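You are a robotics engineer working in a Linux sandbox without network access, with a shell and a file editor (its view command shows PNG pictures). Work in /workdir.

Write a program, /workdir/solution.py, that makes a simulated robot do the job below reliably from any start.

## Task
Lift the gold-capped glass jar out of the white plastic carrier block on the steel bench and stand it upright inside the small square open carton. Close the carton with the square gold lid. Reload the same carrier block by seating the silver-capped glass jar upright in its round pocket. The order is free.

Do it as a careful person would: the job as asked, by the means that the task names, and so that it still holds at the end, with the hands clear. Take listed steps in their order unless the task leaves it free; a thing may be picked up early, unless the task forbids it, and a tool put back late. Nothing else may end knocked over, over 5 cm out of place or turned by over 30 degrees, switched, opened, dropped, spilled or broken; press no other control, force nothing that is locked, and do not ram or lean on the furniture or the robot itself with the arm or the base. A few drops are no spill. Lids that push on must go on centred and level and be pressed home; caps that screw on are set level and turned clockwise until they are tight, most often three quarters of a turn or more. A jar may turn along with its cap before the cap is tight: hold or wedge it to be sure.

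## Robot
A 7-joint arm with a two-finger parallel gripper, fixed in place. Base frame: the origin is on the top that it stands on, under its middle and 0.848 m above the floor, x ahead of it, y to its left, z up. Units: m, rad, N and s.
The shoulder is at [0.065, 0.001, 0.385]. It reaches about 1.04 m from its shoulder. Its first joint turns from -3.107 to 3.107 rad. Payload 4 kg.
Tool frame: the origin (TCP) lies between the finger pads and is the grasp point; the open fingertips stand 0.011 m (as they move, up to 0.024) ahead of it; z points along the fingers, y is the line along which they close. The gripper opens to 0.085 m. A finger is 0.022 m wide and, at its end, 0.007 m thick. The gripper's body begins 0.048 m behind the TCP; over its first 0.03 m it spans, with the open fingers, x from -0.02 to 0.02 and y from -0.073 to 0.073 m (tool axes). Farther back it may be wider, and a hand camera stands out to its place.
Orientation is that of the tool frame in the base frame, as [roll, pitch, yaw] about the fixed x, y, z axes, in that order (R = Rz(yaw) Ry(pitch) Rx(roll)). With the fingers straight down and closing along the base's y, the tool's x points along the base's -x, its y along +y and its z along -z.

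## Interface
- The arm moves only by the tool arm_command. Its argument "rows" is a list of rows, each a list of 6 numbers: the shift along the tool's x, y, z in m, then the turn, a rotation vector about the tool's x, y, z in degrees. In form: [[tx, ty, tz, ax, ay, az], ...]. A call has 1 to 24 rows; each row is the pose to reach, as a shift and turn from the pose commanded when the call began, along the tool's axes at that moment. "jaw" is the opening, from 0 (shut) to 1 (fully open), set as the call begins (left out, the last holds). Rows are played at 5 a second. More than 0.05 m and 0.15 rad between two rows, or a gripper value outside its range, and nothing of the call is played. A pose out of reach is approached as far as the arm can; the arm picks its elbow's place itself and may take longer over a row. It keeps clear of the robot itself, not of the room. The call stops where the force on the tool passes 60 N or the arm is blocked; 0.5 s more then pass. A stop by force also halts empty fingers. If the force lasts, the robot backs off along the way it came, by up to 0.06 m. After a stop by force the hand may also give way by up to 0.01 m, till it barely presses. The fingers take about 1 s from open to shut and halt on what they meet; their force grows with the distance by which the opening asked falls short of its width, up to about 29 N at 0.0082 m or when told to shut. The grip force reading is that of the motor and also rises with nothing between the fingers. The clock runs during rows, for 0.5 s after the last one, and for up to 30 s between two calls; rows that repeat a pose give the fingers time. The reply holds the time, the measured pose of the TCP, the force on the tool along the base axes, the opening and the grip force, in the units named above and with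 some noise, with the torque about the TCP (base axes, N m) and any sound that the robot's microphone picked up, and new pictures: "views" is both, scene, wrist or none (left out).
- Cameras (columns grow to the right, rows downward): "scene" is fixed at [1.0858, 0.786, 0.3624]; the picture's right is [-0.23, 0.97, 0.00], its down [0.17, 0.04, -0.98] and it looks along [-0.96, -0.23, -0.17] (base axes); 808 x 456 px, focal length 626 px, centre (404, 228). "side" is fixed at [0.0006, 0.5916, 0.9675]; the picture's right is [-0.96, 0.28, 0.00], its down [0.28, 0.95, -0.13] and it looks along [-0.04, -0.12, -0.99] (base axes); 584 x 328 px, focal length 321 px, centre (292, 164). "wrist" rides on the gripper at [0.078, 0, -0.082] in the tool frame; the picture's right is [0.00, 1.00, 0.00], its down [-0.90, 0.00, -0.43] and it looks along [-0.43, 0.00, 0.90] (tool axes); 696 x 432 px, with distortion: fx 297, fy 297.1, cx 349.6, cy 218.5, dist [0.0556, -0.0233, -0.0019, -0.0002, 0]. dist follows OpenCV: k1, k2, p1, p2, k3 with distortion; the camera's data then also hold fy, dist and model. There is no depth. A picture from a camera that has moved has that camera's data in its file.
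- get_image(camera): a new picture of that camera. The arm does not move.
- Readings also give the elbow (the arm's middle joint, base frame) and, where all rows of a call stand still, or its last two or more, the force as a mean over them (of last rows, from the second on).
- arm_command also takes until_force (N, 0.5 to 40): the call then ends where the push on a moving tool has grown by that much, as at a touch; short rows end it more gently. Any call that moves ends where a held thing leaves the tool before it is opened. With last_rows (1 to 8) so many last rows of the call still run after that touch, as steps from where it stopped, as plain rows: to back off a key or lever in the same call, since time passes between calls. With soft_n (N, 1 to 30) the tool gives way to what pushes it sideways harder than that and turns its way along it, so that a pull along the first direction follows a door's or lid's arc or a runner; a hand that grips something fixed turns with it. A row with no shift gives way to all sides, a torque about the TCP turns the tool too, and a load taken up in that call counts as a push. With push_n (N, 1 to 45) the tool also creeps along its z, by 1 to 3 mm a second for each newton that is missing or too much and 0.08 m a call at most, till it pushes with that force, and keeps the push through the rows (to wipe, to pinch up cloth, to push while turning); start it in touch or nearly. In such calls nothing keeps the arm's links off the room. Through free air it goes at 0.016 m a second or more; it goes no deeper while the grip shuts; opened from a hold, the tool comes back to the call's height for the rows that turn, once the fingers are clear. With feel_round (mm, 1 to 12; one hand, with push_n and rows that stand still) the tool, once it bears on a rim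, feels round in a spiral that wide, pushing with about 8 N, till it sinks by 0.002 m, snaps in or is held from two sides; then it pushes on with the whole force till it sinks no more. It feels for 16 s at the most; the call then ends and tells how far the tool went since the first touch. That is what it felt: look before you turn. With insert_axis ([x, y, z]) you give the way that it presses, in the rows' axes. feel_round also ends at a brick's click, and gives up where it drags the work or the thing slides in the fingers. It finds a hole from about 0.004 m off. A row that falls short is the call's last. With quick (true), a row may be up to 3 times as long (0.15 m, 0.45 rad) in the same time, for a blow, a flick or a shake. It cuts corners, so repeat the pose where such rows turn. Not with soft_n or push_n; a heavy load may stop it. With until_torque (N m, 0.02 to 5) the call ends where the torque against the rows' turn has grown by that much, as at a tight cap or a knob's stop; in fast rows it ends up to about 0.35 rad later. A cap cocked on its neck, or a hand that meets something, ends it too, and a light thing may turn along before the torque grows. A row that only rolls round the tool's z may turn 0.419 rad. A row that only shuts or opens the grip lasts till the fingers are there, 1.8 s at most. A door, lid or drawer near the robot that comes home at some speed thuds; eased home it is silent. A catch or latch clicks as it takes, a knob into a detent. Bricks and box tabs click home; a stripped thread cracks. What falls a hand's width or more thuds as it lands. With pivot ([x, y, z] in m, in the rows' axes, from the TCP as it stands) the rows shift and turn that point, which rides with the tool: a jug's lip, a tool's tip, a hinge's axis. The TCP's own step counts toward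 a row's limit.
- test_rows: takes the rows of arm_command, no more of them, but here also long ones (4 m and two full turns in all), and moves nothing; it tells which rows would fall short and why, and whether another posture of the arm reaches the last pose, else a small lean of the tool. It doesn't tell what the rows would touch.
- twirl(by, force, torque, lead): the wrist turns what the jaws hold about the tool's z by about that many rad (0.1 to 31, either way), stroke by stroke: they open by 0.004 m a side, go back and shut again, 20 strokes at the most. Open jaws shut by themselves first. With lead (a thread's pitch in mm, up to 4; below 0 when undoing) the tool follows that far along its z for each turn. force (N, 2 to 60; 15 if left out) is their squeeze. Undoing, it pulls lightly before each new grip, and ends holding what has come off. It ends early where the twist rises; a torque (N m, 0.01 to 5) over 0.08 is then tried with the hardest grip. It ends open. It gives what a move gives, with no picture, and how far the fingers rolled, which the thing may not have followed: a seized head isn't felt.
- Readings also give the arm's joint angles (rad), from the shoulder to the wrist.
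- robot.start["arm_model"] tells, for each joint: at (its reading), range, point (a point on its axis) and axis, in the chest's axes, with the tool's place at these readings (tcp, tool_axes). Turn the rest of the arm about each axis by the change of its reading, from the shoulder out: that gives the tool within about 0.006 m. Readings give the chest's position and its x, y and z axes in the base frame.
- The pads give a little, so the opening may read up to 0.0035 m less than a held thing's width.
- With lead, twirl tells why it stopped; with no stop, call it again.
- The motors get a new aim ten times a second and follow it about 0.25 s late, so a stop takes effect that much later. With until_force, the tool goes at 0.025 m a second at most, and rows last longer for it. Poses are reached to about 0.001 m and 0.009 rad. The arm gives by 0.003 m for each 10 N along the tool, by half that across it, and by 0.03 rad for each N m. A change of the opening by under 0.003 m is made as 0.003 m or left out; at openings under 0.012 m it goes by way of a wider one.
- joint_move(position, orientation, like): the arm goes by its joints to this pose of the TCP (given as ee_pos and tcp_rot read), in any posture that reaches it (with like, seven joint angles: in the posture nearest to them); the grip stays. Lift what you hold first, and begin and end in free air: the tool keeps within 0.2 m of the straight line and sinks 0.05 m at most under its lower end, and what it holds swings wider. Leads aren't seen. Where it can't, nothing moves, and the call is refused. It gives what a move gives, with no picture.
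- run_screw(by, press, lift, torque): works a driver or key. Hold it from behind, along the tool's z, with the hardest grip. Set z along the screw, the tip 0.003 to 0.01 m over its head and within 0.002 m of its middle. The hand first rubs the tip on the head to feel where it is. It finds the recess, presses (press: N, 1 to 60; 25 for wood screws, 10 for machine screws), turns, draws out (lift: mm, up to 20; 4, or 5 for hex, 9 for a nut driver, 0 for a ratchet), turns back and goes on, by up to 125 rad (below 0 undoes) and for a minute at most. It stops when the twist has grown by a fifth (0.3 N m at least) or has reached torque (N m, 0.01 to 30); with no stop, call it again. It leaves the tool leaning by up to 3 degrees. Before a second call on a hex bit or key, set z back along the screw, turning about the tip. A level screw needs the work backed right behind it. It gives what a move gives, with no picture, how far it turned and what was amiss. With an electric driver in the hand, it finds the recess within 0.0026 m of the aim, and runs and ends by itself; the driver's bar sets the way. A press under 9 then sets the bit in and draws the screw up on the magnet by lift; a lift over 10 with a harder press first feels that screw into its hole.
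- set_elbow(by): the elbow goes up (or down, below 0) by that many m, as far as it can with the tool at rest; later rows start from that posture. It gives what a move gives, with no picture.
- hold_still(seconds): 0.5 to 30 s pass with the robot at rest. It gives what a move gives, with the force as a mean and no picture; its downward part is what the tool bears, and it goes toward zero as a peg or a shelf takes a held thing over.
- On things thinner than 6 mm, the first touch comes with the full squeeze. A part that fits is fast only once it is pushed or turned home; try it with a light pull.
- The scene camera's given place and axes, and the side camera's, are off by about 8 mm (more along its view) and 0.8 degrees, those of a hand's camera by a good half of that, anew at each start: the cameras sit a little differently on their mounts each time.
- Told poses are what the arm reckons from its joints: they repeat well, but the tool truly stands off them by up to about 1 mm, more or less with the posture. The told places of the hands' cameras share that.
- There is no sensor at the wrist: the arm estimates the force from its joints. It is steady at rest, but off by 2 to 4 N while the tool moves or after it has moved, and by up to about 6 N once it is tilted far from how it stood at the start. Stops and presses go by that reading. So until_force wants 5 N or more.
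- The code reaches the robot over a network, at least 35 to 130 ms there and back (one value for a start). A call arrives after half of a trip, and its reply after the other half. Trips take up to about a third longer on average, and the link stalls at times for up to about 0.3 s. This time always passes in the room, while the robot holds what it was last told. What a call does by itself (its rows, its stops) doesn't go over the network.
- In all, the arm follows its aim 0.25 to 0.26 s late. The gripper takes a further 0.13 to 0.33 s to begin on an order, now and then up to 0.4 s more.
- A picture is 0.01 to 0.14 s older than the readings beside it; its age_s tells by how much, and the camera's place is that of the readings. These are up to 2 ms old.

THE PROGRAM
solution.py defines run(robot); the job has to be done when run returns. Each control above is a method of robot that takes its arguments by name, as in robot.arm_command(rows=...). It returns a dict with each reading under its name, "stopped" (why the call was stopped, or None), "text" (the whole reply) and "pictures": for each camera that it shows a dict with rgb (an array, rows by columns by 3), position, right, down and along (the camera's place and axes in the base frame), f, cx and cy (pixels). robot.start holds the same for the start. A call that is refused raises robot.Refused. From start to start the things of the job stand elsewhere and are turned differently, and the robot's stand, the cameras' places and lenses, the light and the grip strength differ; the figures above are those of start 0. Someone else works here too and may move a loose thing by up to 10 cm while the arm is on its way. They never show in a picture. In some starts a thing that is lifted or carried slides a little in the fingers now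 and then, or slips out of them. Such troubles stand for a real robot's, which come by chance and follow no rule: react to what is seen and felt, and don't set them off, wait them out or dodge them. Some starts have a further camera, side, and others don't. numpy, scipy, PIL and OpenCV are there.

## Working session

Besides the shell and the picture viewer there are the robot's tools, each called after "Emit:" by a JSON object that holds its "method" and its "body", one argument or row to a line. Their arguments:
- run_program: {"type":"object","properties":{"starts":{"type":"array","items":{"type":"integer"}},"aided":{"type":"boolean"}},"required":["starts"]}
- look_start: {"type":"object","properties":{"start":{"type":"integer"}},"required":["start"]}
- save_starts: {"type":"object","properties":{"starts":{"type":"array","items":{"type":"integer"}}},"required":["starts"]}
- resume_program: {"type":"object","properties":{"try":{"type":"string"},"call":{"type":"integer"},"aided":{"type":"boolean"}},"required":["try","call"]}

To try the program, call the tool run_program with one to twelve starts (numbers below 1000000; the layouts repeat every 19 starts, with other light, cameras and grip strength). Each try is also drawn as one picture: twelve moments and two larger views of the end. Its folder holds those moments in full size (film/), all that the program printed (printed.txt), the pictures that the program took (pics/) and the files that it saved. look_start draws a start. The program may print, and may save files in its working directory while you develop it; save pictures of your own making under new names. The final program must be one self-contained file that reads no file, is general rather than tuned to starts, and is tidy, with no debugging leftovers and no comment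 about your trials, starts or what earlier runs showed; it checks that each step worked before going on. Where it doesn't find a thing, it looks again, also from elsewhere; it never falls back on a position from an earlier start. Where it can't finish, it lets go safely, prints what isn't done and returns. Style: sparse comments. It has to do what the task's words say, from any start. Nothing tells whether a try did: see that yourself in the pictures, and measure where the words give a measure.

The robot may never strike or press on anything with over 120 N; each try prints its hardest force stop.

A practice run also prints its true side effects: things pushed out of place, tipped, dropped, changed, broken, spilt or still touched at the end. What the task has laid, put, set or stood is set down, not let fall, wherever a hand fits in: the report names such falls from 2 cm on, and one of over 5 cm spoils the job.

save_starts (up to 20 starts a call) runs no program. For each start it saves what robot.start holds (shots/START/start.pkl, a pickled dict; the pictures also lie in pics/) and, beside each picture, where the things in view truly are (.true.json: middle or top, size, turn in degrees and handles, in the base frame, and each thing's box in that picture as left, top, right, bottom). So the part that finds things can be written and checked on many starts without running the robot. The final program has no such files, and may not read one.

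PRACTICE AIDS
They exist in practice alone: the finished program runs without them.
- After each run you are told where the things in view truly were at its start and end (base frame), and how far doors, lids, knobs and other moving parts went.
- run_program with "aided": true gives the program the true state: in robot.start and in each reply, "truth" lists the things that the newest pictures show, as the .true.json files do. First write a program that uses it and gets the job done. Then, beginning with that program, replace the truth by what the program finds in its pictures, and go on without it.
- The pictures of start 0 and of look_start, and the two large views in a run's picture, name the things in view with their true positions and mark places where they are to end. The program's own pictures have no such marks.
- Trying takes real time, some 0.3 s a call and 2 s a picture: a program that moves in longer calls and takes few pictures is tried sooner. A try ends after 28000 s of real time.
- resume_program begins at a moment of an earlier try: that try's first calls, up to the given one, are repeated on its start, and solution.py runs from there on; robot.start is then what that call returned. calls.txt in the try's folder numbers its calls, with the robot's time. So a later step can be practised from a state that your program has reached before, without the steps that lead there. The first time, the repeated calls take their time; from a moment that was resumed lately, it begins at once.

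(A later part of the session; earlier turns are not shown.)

```bash
cd /workdir && wc -l src/*.py && cat src/d_bench.py
```

```text
  158 src/a_base.py
  424 src/b_see.py
  208 src/c_arm.py
  405 src/d_bench.py
  433 src/e_job.py
   14 src/plan0.py
 1642 total
from c_arm import *  # build: drop

# ---------------------------------------------------------------- what stands where


class Thing:
    """pose is that of the middle of its top; while it is not found, that is where to look first.
    home is where it was first seen, seat the thing that it sits in or on.
    A doubted thing has failed its check, and has to be put in anew however well it seems to sit."""

    def __init__(self, name, shape, z, solid=None):
        self.name, self.shape, self.solid = name, shape, solid
        self.pose, self.home, self.seat = Pose(z * UP), None, None
        self.found = self.checked = self.doubted = False
        self.sightings, self.tries, self.searches = [], 0, 0
        self.turns = stack([standing(0 * UP, a) for a in np.arange(0, 6.28, shape.period or rad(10))])

    @property
    def top(self):
        return self.pose.p

    @property
    def z(self):
        return self.pose.p[2]

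    @property
    def yaw(self):
        return np.arctan2(self.pose.axes[1, 0], self.pose.axes[0, 0])

    @property
    def hull(self):
        return self.pose.points(self.solid.hull)

    @property
    def upright(self):
        return self.pose.lean < 0.01


def ring(inner, outer):
    return np.vstack([circle(r, 0, 60)[0] for r in np.linspace(inner, outer, 11)])


def in_a_row(view, sighting):
    """Whether a box has a twin right beside it, as the cells of a tray have."""
    twins = [s for s in view.find(BOX, sighting.z, sighting.top, 0.075, 5) if s.score > 0.5 and s.share > 0.6]
    offsets = [np.sort(np.abs((s.top - sighting.top) @ turn(sighting.yaw * UP))) for s in twins]
    return any(across < 0.006 and along > 0.05 for _, across, along in offsets)


def credible(view, sighting, share):
    shape, top, reach = sighting.shape, sighting.top, np.linalg.norm(sighting.local)
    return (sighting.score > (0.8 if shape is LID else 0.62) and sighting.share > share
            and abs(sighting.height - sighting.z) < 0.005 + 0.1 * reach ** 2
            and (shape is not LID or view.tint(top + ring(0.005, 0.03)) > view.tint(top + ring(0.07, 0.09)) + 15))


def crossing(sightings):
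    """The point nearest to the sightings' rays, and how far it lies from them."""
    rays = [s.camera.axes @ s.local / np.linalg.norm(s.local) for s in sightings]
    lines = [(np.eye(3) - np.outer(r, r), s.camera.eye) for r, s in zip(rays, sightings)]
    point = np.linalg.pinv(sum(across for across, _ in lines)) @ sum(across @ eye for across, eye in lines)
    return point, max(np.linalg.norm(across @ (point - eye)) for across, eye in lines)


def rank(views, shape, z):
    """Groups of sightings in several wide views that may be one lone thing of that shape, the likeliest first."""
    found = [v.find(shape, z, v.cast((v.lens['cx'], 0.8 * v.lens['cy']), z), 0.42, 16 if shape is CAP else 8)
             for v in views]
    found = [[s for s in f if s.score > 0.5 and s.share > 0.5 and apart(s.top, SHOULDER) < 1.05] for f in found]
    around, ranked = ring(shape.size + 0.008, shape.size + 0.028), []
    alone = {s: s.score - 0.6 * v.busy(at(s.top, 0.6 * z) + around) for v, f in zip(views, found) for s in f}
    for seed in alone:
        group = [max(near, key=lambda s: s.score) for f in found
                 if (near := [s for s in f if apart(s.top, seed.top) < 0.015])]
        if any(set(group) & set(other) for _, other in ranked):
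            continue
        point, miss = crossing(group) if len(group) > 1 else (at(seed.top, z + 0.02), 0)
        ranked.append((np.mean([alone[s] for s in group]) - 8 * abs(point[2] - z) - 20 * miss, group))
    ranked.sort(key=lambda r: -r[0])
    note('rank', z, [(round(m, 2), len(g), g[-1].top[:2].round(3).tolist()) for m, g in ranked[:3]])  # dev
    return [group for merit, group in ranked[:3] if merit > max(0.4, ranked[0][0] - 0.15)]


def novelties(before, after, around):
    """Places where the later views show edges that the earlier ones did not, the nearest first."""
    line = np.linspace(-0.4, 0.4, 201)
    grid = at(around, 0.03) + np.stack(np.meshgrid(line, line, [0], indexing='ij'), -1)[:, :, 0]
    total, weight = 0, 0.5
    for old, new in zip(before, after):
        was, now = (np.minimum(np.linalg.norm(v.slopes, axis=2), 6) for v in (old, new))
        free = sample(new.free, new.project(grid)) * sample(old.free, old.project(grid))
        fresh = sample(now, new.project(grid)) - sample(ndimage.maximum_filter(was, 5), old.project(grid))
        total, weight = total + free * excess(fresh, 0.5), weight + free
    change = ndimage.gaussian_filter(total / weight, 6)
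    peaks = grid[(change == ndimage.maximum_filter(change, 21)) & (change > 0.08)]
    return sorted(peaks, key=lambda p: apart(p, around))


def lid_bearing(pictures):
    """The direction in which the fixed cameras show the gold lid, if they do."""
    found = []
    for picture in pictures.values():
        view = View(picture, np.zeros(6))
        mask = (view.yellow > np.median(view.yellow) + 20).astype(np.uint8)
        _, _, stats, middles = cv2.connectedComponentsWithStats(mask)
        for k in np.argsort(-stats[:, 4])[1:10]:
            spot = view.cast(middles[k], LID_H / 2)
            if stats[k, 4] > 60 and 0.25 < apart(spot, SHOULDER) < 1.1:
                found += [s for s in view.find(LID, LID_H, spot, 0.06, 2) if s.score > 0.6 and s.share > 0.8]
    return radial(max(found, key=lambda s: s.score).top) if found else None


class Bench:
    """Keeps track of the things, and moves the hand among them."""

    def __init__(self, robot):
        self.arm = Arm(robot)
        self.carrier = Thing('carrier block', LOADED_CARRIER, COLLAR_H)
        self.carton = Thing('carton', EMPTY_BOX, BOX_H)
        self.lid = Thing('lid', LID, LID_H, lid_solid())
        self.gold = Thing('gold-capped jar', CAP, JAR_SEATED, jar_solid())
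        self.silver = Thing('silver-capped jar', CAP, JAR_H, jar_solid())
        self.things = (self.lid, self.carton, self.carrier, self.gold, self.silver)
        self.gold.seat, self.gold.checked = self.carrier, True
        self.groups, self.first, self.wide, self.view, self.held = [], [], [], None, None
        self.bearing = lid_bearing(robot.start['pictures'])
        if self.bearing is None:
            self.bearing = radial(self.arm.hand.p)

    def put(self, thing, pose, seat=None, found=True):
        thing.pose, thing.seat, thing.found, thing.checked, thing.sightings = pose, seat, found, False, []
        seats = (self.gold.seat, self.silver.seat)
        self.carton.shape = BOX if self.carton in seats else EMPTY_BOX
        self.carrier.shape = LOADED_CARRIER if self.carrier in seats else EMPTY_CARRIER

    def lose(self, thing, why):
        self.put(thing, thing.pose, found=False)
        return Setback(f'the {thing.name} {why}')

    def seated(self, thing, target):
        z = JAR_SEATED if target is self.carrier else LID_SEATED if thing is self.lid else JAR_H + BOX_FLOOR
        return standing(at(target.top, z), target.yaw)

    def homes(self):
        return [t.home for t in self.things if t.home is not None]

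    def blocks(self, *without):
        out = [MAST, PLATE]
        for t in self.things:
            if not t.found or t in without or (self.held and t is self.held.thing):
                continue
            x, y, z = t.top
            if not t.upright:
                middle = t.hull.mean(0)
                out.append((*middle[:2], 0, 0, 0, apart(t.hull, middle).max(), t.hull[:, 2].max()))
            elif t is self.carrier:
                out += [(x, y, t.yaw, BASE_L / 2, BASE_W / 2, 0, BASE_H + 0.003), (x, y, 0, 0, 0, COLLAR_R, z)]
            elif t.shape is CAP:
                out.append((x, y, 0, 0, 0, JAR_R, z))
            else:
                half = (LID_W if t is self.lid else BOX_W) / 2
                out.append((x, y, t.yaw, half, half, 0, z))
        return out

    def walls(self):
        """The blocks, but with the carton and the pocket's mouth hollow."""
        carton, carrier, out = self.carton, self.carrier, self.blocks(self.carton, self.carrier)
        if carton.found:
            out += [(*(carton.top + (BOX_W / 2 - 0.0015) * unit(a))[:2], a, 0.0015, BOX_W / 2, 0, BOX_H)
                    for a in carton.yaw + np.arange(4) * np.pi / 2]
        if carrier.found:
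            x, y, _ = carrier.top
            out += [(x, y, carrier.yaw, BASE_L / 2, BASE_W / 2, 0, BASE_H), (x, y, 0, 0, 0, COLLAR_R, COLLAR_H - 0.016)]
            out += [(x, y, 0, 0, 0, 0.005, z) for x, y, z in carrier.pose.points(circle(0.035, 0, 10, rad(100))[0])]
        return out

    def spheres(self):
        hand = hand_spheres(self.arm.width)
        return np.vstack([hand, self.held.spheres()]) if self.held else hand

    def effort(self, hands, width, *without):
        """How awkward these poses are: reach, room for the hand, and a wrist that strays from the things' area."""
        spheres = hand_spheres(width)
        possible = (hands.lean > rad(109)) & (lowest(hands, spheres) > 0.001)
        cost, hands = np.full(possible.shape, np.inf), hands[possible]
        gap = clearance(hands, spheres, self.blocks(*without))
        swing = np.arccos(np.clip(np.sum(hands.ahead * unit(radial(hands.p)), -1), -1, 1))
        cost[possible] = (np.maximum(strain(hands), strain(hands.raised(0.05))) + 0.5 * swing ** 2
                          + 0.3 * (np.pi - hands.lean) + np.where(gap < 0.002, np.inf, 100 * excess(0.02, gap))
                          + 60 * excess(outside(wrist(hands), [SHOULDER] + self.homes()), 0.15))
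        return cost

    def travel(self, goal):
        """Goes to the goal by the lowest way that is clear: up, across and down."""
        arm, spheres, blocks = self.arm, self.spheres(), self.blocks()
        here = arm.pose
        near = apart(here.p, goal.p) < 0.14 and np.abs(here.axes - goal.axes).max() < 0.2
        if near:
            way, ends = stack([here] + here.towards(goal, 0.005)), stack([here, goal])
            margin = min(0.012, clearance(ends, spheres, blocks).min() - 0.002)
            floor = min(0.04, lowest(ends, spheres).min() - 0.002)
        else:
            route = arm.route(arm.posture(goal))
            way, margin, floor = stack([arm.chain(q)[1] for q in route[:-1]] + [goal]), 0.025, 0.065
        lifts = np.mgrid[0:0.2:0.01, 0:0.2:0.01].reshape(2, -1).T
        ways = way.raised(np.linspace(*lifts.T, len(way.p)).T)
        faults = (excess(margin, clearance(ways, spheres, blocks)) + excess(floor, lowest(ways, spheres))
                  + 0.001 * np.isinf(strain(ways)))
        k = np.argmin(lifts.sum(1) + 100 * faults.sum(1))
        note('travel', near, lifts[k], round(faults[k].sum(), 3))  # dev
        if lifts[k, 0]:
            arm.move(here.raised(lifts[k, 0]))
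        if not near:
            arm.follow(route, ways[k])
        elif lifts[k, 1]:
            arm.move(ways[k][-1])
        arm.move(goal, 0.012, rest=1)

    def look(self):
        self.view = self.arm.look()
        if self.held:
            self.held.check(self.view)
        return self.view

    def vantage(self, thing, near, lift):
        """A clear pose, turned like near and close to it, from which the hand's camera sees the thing."""
        back, side, up = np.mgrid[-0.04:0.241:0.02, -0.12:0.121:0.04, lift:lift + 0.221:0.02].reshape(3, -1)
        shifts = np.outer(-back, near.ahead) + np.outer(side, near.axes[:, 1]) + np.outer(up, UP)
        hands = near.shifted(shifts)
        surround = circle(0.75 * thing.shape.size + 0.012, 0, 12)[0]
        points = thing.pose.points(np.vstack([thing.shape.points[::3], surround]))
        as_now = self.view.hand.points((points - hands.p[:, None]) @ near.axes)
        hidden = 1 - sample(self.view.free, self.view.project(as_now)).mean(1)
        spheres = self.spheres()
        gap = np.minimum(clearance(hands, spheres, self.blocks()), lowest(hands, spheres) - 0.04)
        cost = (np.linalg.norm(shifts * [1, 1, 2 if self.held else 1], axis=1) + np.abs(side) + 1.5 * hidden
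                + 100 * excess(0.011, gap) + 0.02 * strain(hands))
        if np.isinf(cost.min()):
            raise Setback(f'the {thing.name} is out of reach')
        return hands[cost.argmin()]

    def overhead(self, spot, reach, swing, tilt=rad(15)):
        """A pose, turned about as asked, whose camera is that far from the spot and looks at it."""
        swings, tilts = rad(np.mgrid[-60:61:7.5, 15:66:5].reshape(2, -1))
        hands = Pose(spot, [frame(radial(spot) + s, t) for s, t in zip(swings, tilts)])
        hands = hands @ Pose([0.24 * reach - 0.078, 0, 0.083 - 0.97 * reach])
        cost = self.effort(hands, JAW) + 2 * (np.abs(swings - swing) + np.abs(tilts - tilt))
        if np.isinf(cost.min()):
            raise Setback('a place to look at is out of reach')
        return hands[cost.argmin()]

    def sighting(self, thing, radius, share):
        """The upright thing in the newest picture, within that radius of where it was."""
        found = self.view.find(thing.shape, thing.z, thing.top, radius, 2 if radius < 0.02 else 8)
        note('spot', thing.name, radius, [(s.top[:2].round(4).tolist(), round(s.score, 2), round(s.share, 2), round((s.height - s.z) * 1e3, 1)) for s in found[:2]])  # dev
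        others = [t.top for t in self.things if t is not thing and t.shape is thing.shape and t.found]
        for seen in found:
            doubtful = thing is self.carton and not (thing.found and apart(seen.top, thing.top) < 0.012)
            if credible(self.view, seen, share) and all(apart(seen.top, p) > 0.03 for p in others):
                if not (doubtful and in_a_row(self.view, seen)):
                    return seen
        return None

    def spot(self, thing, radius=0.012, share=0.6):
        """Updates the thing from the newest picture; gives how far it has moved, infinity if it isn't seen."""
        seen = self.sighting(thing, radius, share)
        if not seen:
            return np.inf
        moved = apart(seen.top, thing.top)
        if thing.shape.period:
            moved += abs(wrap(seen.yaw - thing.yaw, thing.shape.period)) * thing.shape.size
        if moved > 0.007:
            thing.sightings = []
            for other in self.things:
                if (other.checked and other.seat is thing) or (thing.checked and thing.seat is other):
                    other.pose, other.sightings = other.pose.shifted(seen.top - thing.top), []
        self.record(thing, [seen])
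        return moved

    def record(self, thing, sightings):
        if not thing.sightings:
            self.groups.append(thing.sightings)
        thing.sightings += sightings
        if not self.held:
            calibrate(self.arm.mount, self.groups[:30])
        last = thing.sightings[-1]
        thing.pose = standing(last.top, last.yaw if thing.shape.period else thing.yaw)

    def observe(self, thing, near, lift=0.0):
        """Finds the upright thing again from close by; gives how far it has moved."""
        for higher, back, radii in ((0, 0, (0.012, 0.13)), (0.14, 0.04, (0.012, 0.15))):
            self.travel(self.vantage(thing, near.shifted(-back * near.ahead), lift + higher))
            self.look()
            for radius in radii:
                if np.isfinite(moved := self.spot(thing, radius)):
                    return moved
        raise self.lose(thing, 'is not where it was')

    def survey(self, bearing):
        """Three wide views of the bench in that direction, from well above everything."""
        self.arm.pass_mast(bearing)
        self.arm.rise(0.47)
        self.wide = []
        for reach, side, swing in ((0.48, 0.12, -10), (0.55, -0.07, 20), (0.65, 0.08, -5)):
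            place = at(SHOULDER, 0.47) + reach * unit(bearing) + side * unit(bearing + np.pi / 2)
            self.arm.swing(Pose(place, frame(bearing + rad(swing), rad(28))))
            self.wide.append(self.look())

    def discover(self, things):
        """Finds these things standing upright anywhere on the bench."""
        bearing = self.bearing
        for offset in (0, 20, -20, 65, -65):
            things = [t for t in things if not t.found]
            if not things:
                break
            self.survey(bearing + rad(offset))
            guesses = {thing: rank(self.wide, thing.shape, thing.z) for thing in things}
            if not self.first and any(guesses.values()):
                self.first, self.bearing = self.wide, bearing + rad(offset)
            for thing in filter(guesses.get, things):
                thing.sightings, thing.found = [], True
                self.record(thing, guesses[thing][0])
            for k, thing in enumerate(filter(guesses.get, things)):
                thing.found = False
                self.verify(thing, guesses[thing], rad(35) * (-1) ** k)
            note('mount', self.arm.mount * 1e3, [(t.name, t.top, np.degrees(t.yaw).round()) for t in self.things])  # dev
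        if self.carrier.found and self.gold.home is None:
            self.gold.pose = self.seated(self.gold, self.carrier)
            self.gold.home, self.gold.found = self.carrier.top, True

    def verify(self, thing, groups, swing):
        """Looks closely at the places where the thing may stand until it is seen at one."""
        for group in groups:
            thing.pose = standing(group[-1].top, group[-1].yaw)
            for side in (swing, -swing):
                self.travel(self.overhead(thing.top, 0.26, side))
                self.look()
                if any(np.isfinite(self.spot(thing, radius)) for radius in (0.012, 0.13)):
                    thing.found, thing.home = True, thing.top if thing.home is None else thing.home
                    return
            thing.sightings.clear()
            thing.sightings = []

    def identify(self, thing, spot, views):
        """Score and pose of a jar or the lid at rest near the spot; from 0.58 on the score leaves no doubt."""
        solid = thing.solid
        near = [t for t in self.things if t.found and t.upright and apart(t.top, spot) < 0.16]
        for other in near if thing.shape is CAP else ():
            if other.shape in (EMPTY_BOX, EMPTY_CARRIER):
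                seat = self.seated(thing, other)
                score, pose = solid.anneal(views, seat[None], (0.002, 0.001, 0.0005), [])
                note('  seat', other.name, round(score, 2), np.degrees(pose.lean).round())  # dev
                if score > 0.65 and np.linalg.norm(pose.p - seat.p) < 0.006:
                    return score, pose if thing.doubted else seat
            # Other things' edges can pass for part of a jar.
            for view in views:
                found = [s for s in view.find(other.shape, other.z, other.top, 0.012, 2) if s.score > 0.5]
                view.discount(other.shape, standing(found[0].top, found[0].yaw) if found else other.pose)
        score, pose = solid.locate(views, spot, self.walls(), thing.pose.axes[:, 2])
        crowded = distance(pose.points(solid.hull), self.blocks()).min() < 0.01
        expected = np.linalg.norm(pose.p - thing.top) < 0.015 and pose.axes[:, 2] @ thing.pose.axes[:, 2] > 0.9
        note('examine', thing.name, spot, round(score, 2), crowded, pose.p, np.degrees(pose.lean).round())  # dev
        return score + 0.1 * expected - (0.2 if thing is self.lid else 0.05 * crowded), pose

    def examine(self, thing, spot):
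        """Looks at the spot from three sides."""
        views = []
        for swing, tilt in ((-45, 45), (45, 45), (0, 15)):
            self.travel(self.overhead(at(spot, 0.05), 0.26, rad(swing), rad(tilt)))
            views.append(self.look())
        for target in (self.carton, self.carrier):
            if target.found and apart(target.top, spot) < 0.12 and np.isinf(self.spot(target)):
                self.spot(target, 0.13)
        return self.identify(thing, spot, views)

    def seek(self, thing):
        """Finds a jar or the lid again, where the bench looks changed or where it was last."""
        self.survey(self.bearing)
        spots = [p for p in novelties(self.first, self.wide, thing.top) if apart(p, SHOULDER) < 1.05][:5]
        if apart(thing.top, thing.home) < 0.06 or thing.hull[:, 2].min() < 0.01:
            spots.insert(0, thing.top)
        note('novel', np.round(spots, 3).tolist())  # dev
        tried, best, pose = [], 0.43, None
        for spot in spots + [thing.top]:
            if best < 0.58 and all(apart(spot, p) > 0.04 for p in tried):
                tried.append(spot)
                best, pose = max((best, pose), self.examine(thing, spot), key=lambda fit: fit[0])
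        if pose is None:
            return
        self.put(thing, pose)
        if pose.lean < rad(7):
            z = thing.solid.height if pose.p[2] < thing.solid.height + 0.004 else pose.p[2]
            self.put(thing, standing(at(pose.p, z), thing.yaw))
            for target in (self.carton, self.carrier):
                seat = self.seated(thing, target)
                if apart(seat.p, pose.p) < 0.007 and abs(seat.p[2] - pose.p[2]) < 0.004 and not thing.doubted:
                    self.put(thing, seat, target)

    def find_all(self):
        missing = [t for t in self.things if not t.found and t.searches < 2]
        self.discover([t for t in missing if not t.seat and (t.home is None or not t.solid)])
        for thing in missing:
            if not thing.found and thing.solid and thing.home is not None:
                self.seek(thing)
            thing.searches = 0 if thing.found else thing.searches + 1
```

```bash
cd /workdir && cat src/e_job.py
```

```text
from d_bench import *  # build: drop

# ---------------------------------------------------------------- the job


class Grip:
    """A hold on a thing: the hand's pose in the thing's frame, and the thing's width between the pads."""

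    def __init__(self, thing, pose, width):
        self.thing, self.pose, self.width = thing, pose, width

    def hands(self, pose):
        """The poses of the hand for the thing in that pose, whichever way round it is taken."""
        return pose @ self.thing.turns @ self.pose

    def nearest(self, pose, hand):
        hands = self.hands(pose)
        return hands[np.sum(hands.axes * hand.axes, (1, 2)).argmax()]

    def load(self, hand):
        return hand @ self.pose.inverse()

    def spheres(self):
        corners = self.pose.inverse().points(self.thing.solid.hull)
        return np.c_[corners, np.zeros(len(corners))]

    def check(self, view):
        """Follows the thing if it has slid or turned in the fingers."""
        shape, load, across = self.thing.shape, self.load(view.hand), view.hand.axes[:, 1]

        def place(v):
            return Pose(load.p + v[0] * view.hand.ahead + v[1] * across + v[2] * UP, turn(v[3] * across) @ load.axes)

        spread = [0.003, 0.001, 0.003, 0.05]
        best = view.settle(shape, place, [np.zeros(4)], spread)
        score = view.match(shape, place(best))[0]
        if score < 0.8 or np.linalg.norm(best[:3]) > 0.001:
            starts = [(x, 0, z, a) for x in np.arange(-4, 5) * 0.002 for z in np.arange(-7, 4) * 0.002
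                      for a in rad(np.arange(-24, 25, 8))]
            other = view.settle(shape, place, starts, spread)
            if view.match(shape, place(other))[0] > score + 0.03:
                best, score = other, view.match(shape, place(other))[0]
        note('held', self.thing.name, round(score, 2), best[:3] * 1e3, np.degrees(best[3]).round(1))  # dev
        if score < 0.55:
            raise Setback(f'the {self.thing.name} no longer sits right in the fingers')
        if np.linalg.norm(best[:3]) > 0.001 or abs(best[3]) > rad(3 if shape is LID else 1.5):
            self.pose = place(best).inverse() @ view.hand
        view.hide(self.load(view.hand).points(self.thing.solid.hull), 5)


def grasp(top, az, tilt, width, depth):
    """The pose at which the pads' lowest corners reach that deep down an upright thing's sides."""
    axes = frame(az, tilt)
    behind = 0.011 * np.cos(2 * tilt) * (1 - 0.5 * np.sin(2 * tilt))
    return Pose(top - behind * unit(az) - depth * UP - fingertip(width) * axes[:, 2] + 0.011 * axes[:, 0], axes)


def body_grips(thing):
    """Grips from all sides with their costs: deep or shallow across the thing, and on a jar also by its ends."""
    width, height = thing.solid.width, thing.solid.height
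    kinds = [(0, width, height / 2, 0.012, 0), (0.5, width, min(height / 2, CAP_H / 2), 0.003, 0)]
    if thing.shape is CAP:
        kinds.append((1, height, height / 2, 0.012, np.pi / 2))
    for cost, across, depth, beyond, roll in kinds:
        for tilt in rad(np.arange(-180, 180, 15)):
            # Edge first, the lid is held near that edge, or it would jam between the fingers' links.
            back = 0.02 * np.sign(tilt) if thing.shape is LID and abs(np.cos(tilt)) < 0.7 else 0
            anchor = Pose([-back, 0, -depth], turn([roll, 0, 0]) @ frame(0, tilt))
            yield cost + 50 * abs(back), Grip(thing, anchor @ Pose((beyond - fingertip(across)) * UP), across)


def cheapest(cost, poses):
    index = np.unravel_index(np.argmin(cost), cost.shape)
    return cost[index], poses[index]


class Job(Bench):
    def __init__(self, robot):
        super().__init__(robot)
        self.steps = ((self.gold, self.carton), (self.silver, self.carrier), (self.lid, self.carton))
        self.misses, self.turned, self.trouble = [], 0.0, None

    def reaching(self, hands, thing, run_up):
        """The effort of these poses together with a straight approach of that length."""
        return (self.effort(hands, JAW, thing) + self.effort(hands @ Pose(-run_up * UP), JAW, thing)) / 2

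    def taking(self, grip, run_up=0.0):
        """Cost and pose for that grip on the thing where it is; places where the fingers were stopped cost more."""
        hands = grip.hands(grip.thing.pose)
        cost = self.reaching(hands, grip.thing, run_up)
        cost[clearance(hands, hand_spheres(grip.width), self.blocks(grip.thing)) < 0] = np.inf
        for miss in self.misses:
            cost += 4 * (apart(hands.p, miss.p) < 0.03) * (np.abs(hands.axes[..., 1] @ miss.axes[:, 1]) > 0.9)
        return cheapest(cost, hands)

    def giving(self, grip, target):
        hands = grip.hands(self.seated(grip.thing, target))
        inside = [t for t in self.things if t.seat is target]
        return cheapest(self.effort(hands, JAW, grip.thing, target, *inside), hands)

    def top_grips(self, thing):
        # The gold jar is held high, since the fingers do not fit into the carton.
        width, depth = thing.solid.width, {self.gold: 0.012, self.lid: 0.013, self.silver: 0.016}[thing]
        return [Grip(thing, grasp(0 * UP, 0, tilt, width, depth), width) for tilt in TILTS]

    def stands(self, thing, within=0.004):
        self.look()
        return self.spot(thing, share=0.3) < within

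    def close(self, grip):
        """Shuts the fingers; the card lid bears only a light squeeze."""
        arm = self.arm
        for touched in filter(None, (grip.thing, grip.thing.seat)):
            touched.sightings = []
        if grip.thing is not self.lid:
            arm.jaw(grip.width - 0.006)
            return arm.width > grip.width - 0.0045
        for short in (0.0009, 0.001, 0.0012):
            arm.jaw(grip.width + 0.0035)
            arm.jaw(grip.width - short)
            if arm.squeeze() > 0.7:
                return True
        return False

    def let_go(self):
        self.held = None
        self.arm.jaw(self.arm.width + 0.012)
        self.arm.move(self.arm.pose.raised(0.03), 0.012)
        self.arm.jaw(JAW)

    def pick(self, grip, hand):
        """Lifts an upright thing; false if it has moved meanwhile or the fingers did not get round it."""
        arm, thing = self.arm, grip.thing
        if self.observe(thing, hand, 0.06) > 0.01:
            return False
        self.travel(grip.nearest(thing.pose, hand).raised(0.027))
        if not self.stands(thing):
            return False
        hand = grip.nearest(thing.pose, hand)
        arm.move(hand.raised(0.019))
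        if arm.feel(hand, 8) > 0.003:
            self.misses.append(hand)
        elif self.stands(thing) and self.close(grip) and self.stands(thing, 0.007):
            thing.sightings[-1].grip = arm.hand
            self.record(thing, [])
            note('gripped', (arm.hand.inverse() @ thing.pose).p * 1e3, arm.mount * 1e3)  # dev
            grip.pose = thing.pose.inverse() @ arm.hand
            self.held, deep = grip, apart(thing.top, self.carrier.top) < 0.03
            self.put(thing, thing.pose)
            grip.check(self.view)
            arm.move(arm.pose.raised(0.04 if deep else 0.02), 0.01)
            return True
        self.let_go()
        return False

    def has_left(self, target):
        """Whether a new look, past the held thing, shows that the target has been moved."""
        score, share = self.look().match(target.shape, target.pose)
        note('above', round(score, 2), round(share, 2))  # dev
        if share > 0.3:
            return score < 0.4
        seen = self.sighting(target, 0.13, 0.45)
        return bool(seen) and apart(seen.top, target.top) > 0.02

    def insert(self, target, depth):
        """Lowers the held thing by that much; true if it is home. A jar may catch on the low rim in the
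        gaps of the carrier's collar; it is then eased and tried a little to the side that it leans to."""
        arm, grip, way, lean = self.arm, self.held, target.pose.axes[:, 1], 0
        # Seen aslant by the hand's camera, a held jar seems a little farther back than it is.
        parallax = 0.0009 * arm.pose.ahead * (grip.thing.shape is CAP)
        for shift in (0, 0.001, -0.001, 0.0015, -0.0015):
            seat, shift = self.seated(grip.thing, target), np.copysign(shift, lean if abs(lean) > rad(1.5) else shift)
            goal = grip.nearest(seat.shifted(shift * way - parallax), arm.pose)
            short = excess(BOX_H + 0.0015, lowest(goal, hand_spheres(arm.width))) if grip.thing is self.gold else -0.001
            arm.move(goal.raised(depth + 0.004), 0.01, rest=1)
            arm.feel(goal.raised(short), 9)
            target.sightings = []
            if self.has_left(target) and self.spot(target, share=0.3) > 0.012:
                return False
            load = grip.load(arm.hand)
            depth, lean = load.p[2] - seat.p[2], load.axes[:, 2] @ way
            note('in', shift, np.degrees(lean).round(1), target.top[:2], load.p - seat.p, np.degrees(load.lean).round(1))  # dev
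            if depth < short + 0.005 and load.lean < rad(7):
                return True
            if target is not self.carrier or depth > 0.02 or self.spot(target, share=0.3) > 0.012:
                break
        return False

    def place(self, target):
        """Brings the held thing into its seat, and lets go once it is home."""
        arm, grip = self.arm, self.held
        thing = grip.thing
        depth = target.z + thing.solid.height - self.seated(thing, target).p[2]
        for _ in range(4):
            cost, hand = self.giving(grip, target)
            if np.isinf(cost):
                raise Setback(f'the {target.name} is out of reach')
            if self.observe(target, hand.raised(depth), 0.014) > 0.01:
                continue
            above = grip.nearest(self.seated(thing, target), hand).raised(depth + 0.012)
            self.travel(above)
            if self.has_left(target):
                continue
            if self.insert(target, depth):
                self.put(thing, self.seated(thing, target), target)
                return self.let_go()
            arm.move(arm.pose.raised(above.p[2] - arm.pose.p[2]), 0.01)
        raise Setback(f'the {thing.name} did not go home')

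    def rests(self, thing):
        """Poses on the bare bench for the thing, with their costs, which include the regrips to stand it up."""
        line = np.arange(-0.3, 0.3, 0.035)
        spots = at(np.mean(self.homes(), 0), 0) + np.array([(x, y, 0) for x in line for y in line])
        spots = spots[outside(spots, self.homes()) < 0.03]
        cost = (10 * np.median([v.busy(spots[:, None] + ring(0.01, 0.07)) for v in self.wide], 0)
                + 60 * excess(0.085, distance(spots, self.blocks(thing))) + apart(spots, thing.top))
        best = np.argsort(cost + 10 * excess(apart(spots, SHOULDER), 0.6))[:20]
        sides = [turn([0, a, 0]) for a in rad([0, 90, -90, 180])]
        poses = stack([standing(spots[k], yaw) @ Pose(-(thing.solid.hull @ side[2]).min() * UP, side)
                       for k in best for side in sides for yaw in rad(np.arange(0, 360, 15))])
        cost = np.repeat(cost[best], len(poses.p) // len(best))
        holds = [(extra, poses @ standing(0 * UP, half) @ grip.pose)
                 for extra, grip in body_grips(thing) for half in (0, np.pi)]
        efforts = [(extra + self.reaching(hands, thing, RUN_UP), self.effort(hands, JAW, thing))
                   for extra, hands in holds]
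        total = np.where(poses.lean < 1, cost, np.inf)
        for _ in range(2):
            onward = np.min([take + (total + give).min() for take, give in efforts], 0)
            total = np.minimum(total, cost + 1 + onward)
        return total, poses

    def resting(self, grip, rests):
        cost, poses = rests
        return cheapest(cost + self.effort(poses @ grip.pose, JAW, grip.thing), poses)

    def set_down(self):
        """Sets the held thing down on a free spot, upright if the hand can turn that far."""
        grip = self.held
        cost, rest = self.resting(grip, self.rests(grip.thing))
        note('rest', round(cost, 2), rest.p, np.degrees(rest.lean).round())  # dev
        if np.isinf(cost):
            return self.lower()
        self.travel((rest @ grip.pose).raised(0.025))
        self.arm.feel((rest @ grip.pose).raised(-0.002), 8)
        self.put(grip.thing, rest, found=False)
        self.let_go()

    def lower(self):
        """Lowers the held thing right where it is until something bears it, and lets go."""
        arm, grip = self.arm, self.held
        arm.feel(arm.pose.raised(-lowest(arm.pose, self.spheres())), 8)
        self.put(grip.thing, grip.load(arm.hand), found=False)
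        self.let_go()

    def right(self, thing):
        """Takes a thing that lies, leans or stands badly, and sets it down better."""
        arm, rests, options = self.arm, self.rests(thing), []
        for extra, grip in body_grips(thing):
            cost, hand = self.taking(grip, RUN_UP)
            if np.isfinite(cost):
                options.append((cost + extra + self.resting(grip, rests)[0], grip, hand))
        cost, grip, hand = min(options, key=lambda o: o[0], default=(np.inf, None, None))
        if np.isinf(cost):
            return self.drag(thing)
        note('right', thing.name, round(cost, 2), hand.p, hand.axes[:, 2], hand.axes[:, 1], grip.pose.p, grip.width)  # dev
        self.misses.append(hand)
        self.travel(hand @ Pose(-RUN_UP * UP))
        score = thing.solid.match([self.look()], thing.pose[None], 1.5)[0]
        note('  there', round(score, 2))  # dev
        if score < 0.2:
            raise self.lose(thing, 'is not where it was')
        if arm.feel(hand, 8) < 0.005 and self.close(grip):
            self.held = grip
            self.misses.pop()
            self.put(thing, thing.pose)
            arm.move(arm.pose.raised(0.03), 0.01)
            return self.set_down()
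        arm.jaw(JAW)
        arm.move(hand @ Pose(-RUN_UP * UP), 0.012)
        raise self.lose(thing, 'could not be gripped')

    def press(self, spots, force, thing, *below):
        """Sets the shut fingertips down on the thing at the handiest of these spots; gives the height of the touch."""
        hands = stack([grasp(spot, radial(spot) + swing, tilt, 0, 0) for spot in spots
                       for swing in rad(np.arange(-60, 61, 15)) for tilt in TILTS])
        cost, hand = cheapest(self.effort(hands, 0, thing, *below), hands)
        if np.isinf(cost):
            raise Setback(f'the {thing.name} is out of reach')
        self.arm.jaw(0)
        self.travel(hand.raised(thing.hull[:, 2].max() + 0.015 - lowest(hand, hand_spheres(0))))
        self.arm.feel(hand.raised(-0.006), force)
        note('pressed', lowest(self.arm.hand, hand_spheres(0)).round(4), self.arm.reply['force'])  # dev
        return lowest(self.arm.hand, hand_spheres(0))

    def drag(self, thing):
        """Slides a thing that the fingers cannot get round towards free bench nearer to the robot."""
        middle, blocks, ways = thing.hull.mean(0), self.blocks(thing), circle(0.06, 0, 24)[0]
        gaps = distance(thing.hull + np.multiply.outer([0, 0.3, 0.6, 1], ways)[:, :, None], blocks).min(-1)
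        ahead = at(middle, 0) + 1.3 * ways[:, None] + ring(0.01, 0.05)
        clutter = np.min([np.median([v.busy(ahead) for v in views], 0) for views in (self.first, self.wide)], 0)
        cost = (excess(0.07, gaps[-1]) + excess(outside(middle + ways, self.homes()), 0) + 0.4 * clutter
                + 2 * excess(apart(middle + ways, SHOULDER), 0.75))
        cost[gaps.min(0) < np.minimum(gaps[0], 0.01) - 0.002] = np.inf
        if np.isinf(cost.min()) or distance(middle[None], blocks) < -0.01:
            thing.tries = TRIES
            raise Setback(f'the {thing.name} is stuck')
        way = ways[cost.argmin()]
        note('drag', way)  # dev
        self.press(middle + circle(0.02 if thing is self.lid else 0, 0, 8)[0] @ thing.pose.axes.T, 6, thing)
        self.put(thing, thing.pose.shifted(way), found=False)
        start = self.arm.hand.raised(-0.003)
        self.arm.play(start.towards(start.shifted(way), 0.006))
        self.arm.move(self.arm.hand.raised(0.04))

    def turn_carton(self):
        """Turns the carton a little between the open fingers, so that the lid can be brought square to it."""
        arm, carton = self.arm, self.carton
        if self.observe(carton, self.overhead(carton.top, 0.2, 0)) > 0.01:
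            return
        before = carton.yaw
        askew = wrap(before - radial(carton.top), np.pi / 2)
        sense, by = -np.sign(askew), min(abs(askew), rad(20) - self.turned)
        # The open fingers pass the carton 15 degrees off square, and touch it at 24.
        headings = radial(carton.top) + askew + sense * np.array([rad(15), rad(24) + by, rad(12) + by])
        ways = stack([stack([grasp(carton.top, az, tilt, JAW, 0.014) for az in headings]) for tilt in TILTS])
        cost, hands = cheapest(self.effort(ways, JAW, carton, self.gold).max(1), ways)
        if np.isinf(cost) or by < rad(4):
            raise Setback('the carton is out of reach')
        self.travel(hands[0].raised(0.03))
        if self.stands(carton) and arm.feel(hands[0], 8) < 0.004:
            arm.move(hands[1], 0.008, rest=1)
            arm.move(hands[2], 0.008)
        arm.move(arm.pose.raised(0.04), 0.012)
        carton.sightings = []
        self.observe(carton, arm.pose)
        self.turned += abs(wrap(carton.yaw - before, np.pi / 2))
        note('turned', np.degrees([askew, self.turned]).round(), carton.top)  # dev

    def confirm(self, thing, target):
        """Makes sure that the thing is home, and presses the lid down."""
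        view = self.overhead(thing.top, 0.2, rad(15) * (thing.tries % 3 - 1))
        self.observe(thing, view)
        if thing is self.lid:
            touch = self.press([thing.top], 10, thing, target, self.gold)
            self.arm.move(self.arm.pose.raised(0.04))
            self.arm.jaw(JAW)
            self.observe(thing, self.arm.pose, 0.03)
            home = abs(touch - thing.z + 0.002) < 0.006
        else:
            if np.isinf(self.spot(target, share=0.5)):
                self.observe(target, view)
            home = apart(thing.top, target.top) < (0.004 if target is self.carrier else 0.008)
        note('confirm', thing.name, home, round(thing.sightings[-1].height - thing.z, 4))  # dev
        if not home or abs(thing.sightings[-1].height - thing.z) > 0.005:
            thing.doubted = thing is not self.gold
            raise self.lose(thing, 'is not home')
        thing.checked = True

    def advance(self, thing, target):
        """Does the next thing that brings this step on."""
        self.arm.jaw(JAW)
        if thing.seat is target:
            return self.confirm(thing, target)
        if not thing.upright:
            return self.right(thing)
        options = [(self.giving(grip, target)[0], *self.taking(grip), grip) for grip in self.top_grips(thing)]
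        if np.isinf(min(o[0] for o in options)):
            if thing is not self.lid:
                raise Setback(f'the {target.name} is out of reach')
            return self.turn_carton()
        give, take, hand, grip = min(options, key=lambda o: o[0] + o[1])
        note('plan', thing.name, round(take, 2), round(give, 2), hand.axes[:, 2])  # dev
        if give + take > min(o[0] for o in options) + 5:
            return self.drag(thing) if thing is self.lid else self.right(thing)
        if self.pick(grip, hand):
            self.place(target)

    def undone(self):
        return [(thing, target) for thing, target in self.steps if not (thing.seat is target and thing.checked)]

    def next_step(self):
        gold_in = self.steps[0] not in self.undone()
        pocket_free = not self.gold.found or apart(self.gold.top, self.carrier.top) > 0.05
        for thing, target in self.undone():
            ready = {self.gold: True, self.silver: pocket_free, self.lid: gold_in}[thing]
            if ready and thing.found and target.found and thing.tries < TRIES:
                thing.tries += 1
                return thing, target
        return None

    def work(self):
        while True:
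            if self.held:
                self.set_down()
            self.find_all()
            step = self.next_step()
            if step:
                self.advance(*step)
            elif all(t.found or t.searches >= 2 for t in self.things):
                return

    def recover(self):
        trouble, self.trouble = self.trouble, None
        if self.held and isinstance(trouble, Slipped):
            self.put(self.held.thing, self.held.load(self.arm.hand), found=False)
            self.held = None
            self.arm.jaw(JAW)
        for thing in self.things:
            thing.found = thing.found and thing.upright
        self.arm.rise(self.arm.pose.p[2] + 0.03)

    def finish(self):
        if self.held:
            self.lower()
        self.arm.rise(0.25)

    def persist(self, action, attempts):
        for _ in range(attempts):
            try:
                if self.trouble:
                    self.recover()
                return action()
            except Setback as setback:
                note('SETBACK', setback)  # dev
                self.trouble = setback


def run(robot):
    job = Job(robot)
    job.persist(job.work, 20)
    job.persist(job.finish, 3)
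    for thing, target in job.undone():
        print(f'Not done: the {thing.name} is not confirmed in its place at the {target.name}.')
```

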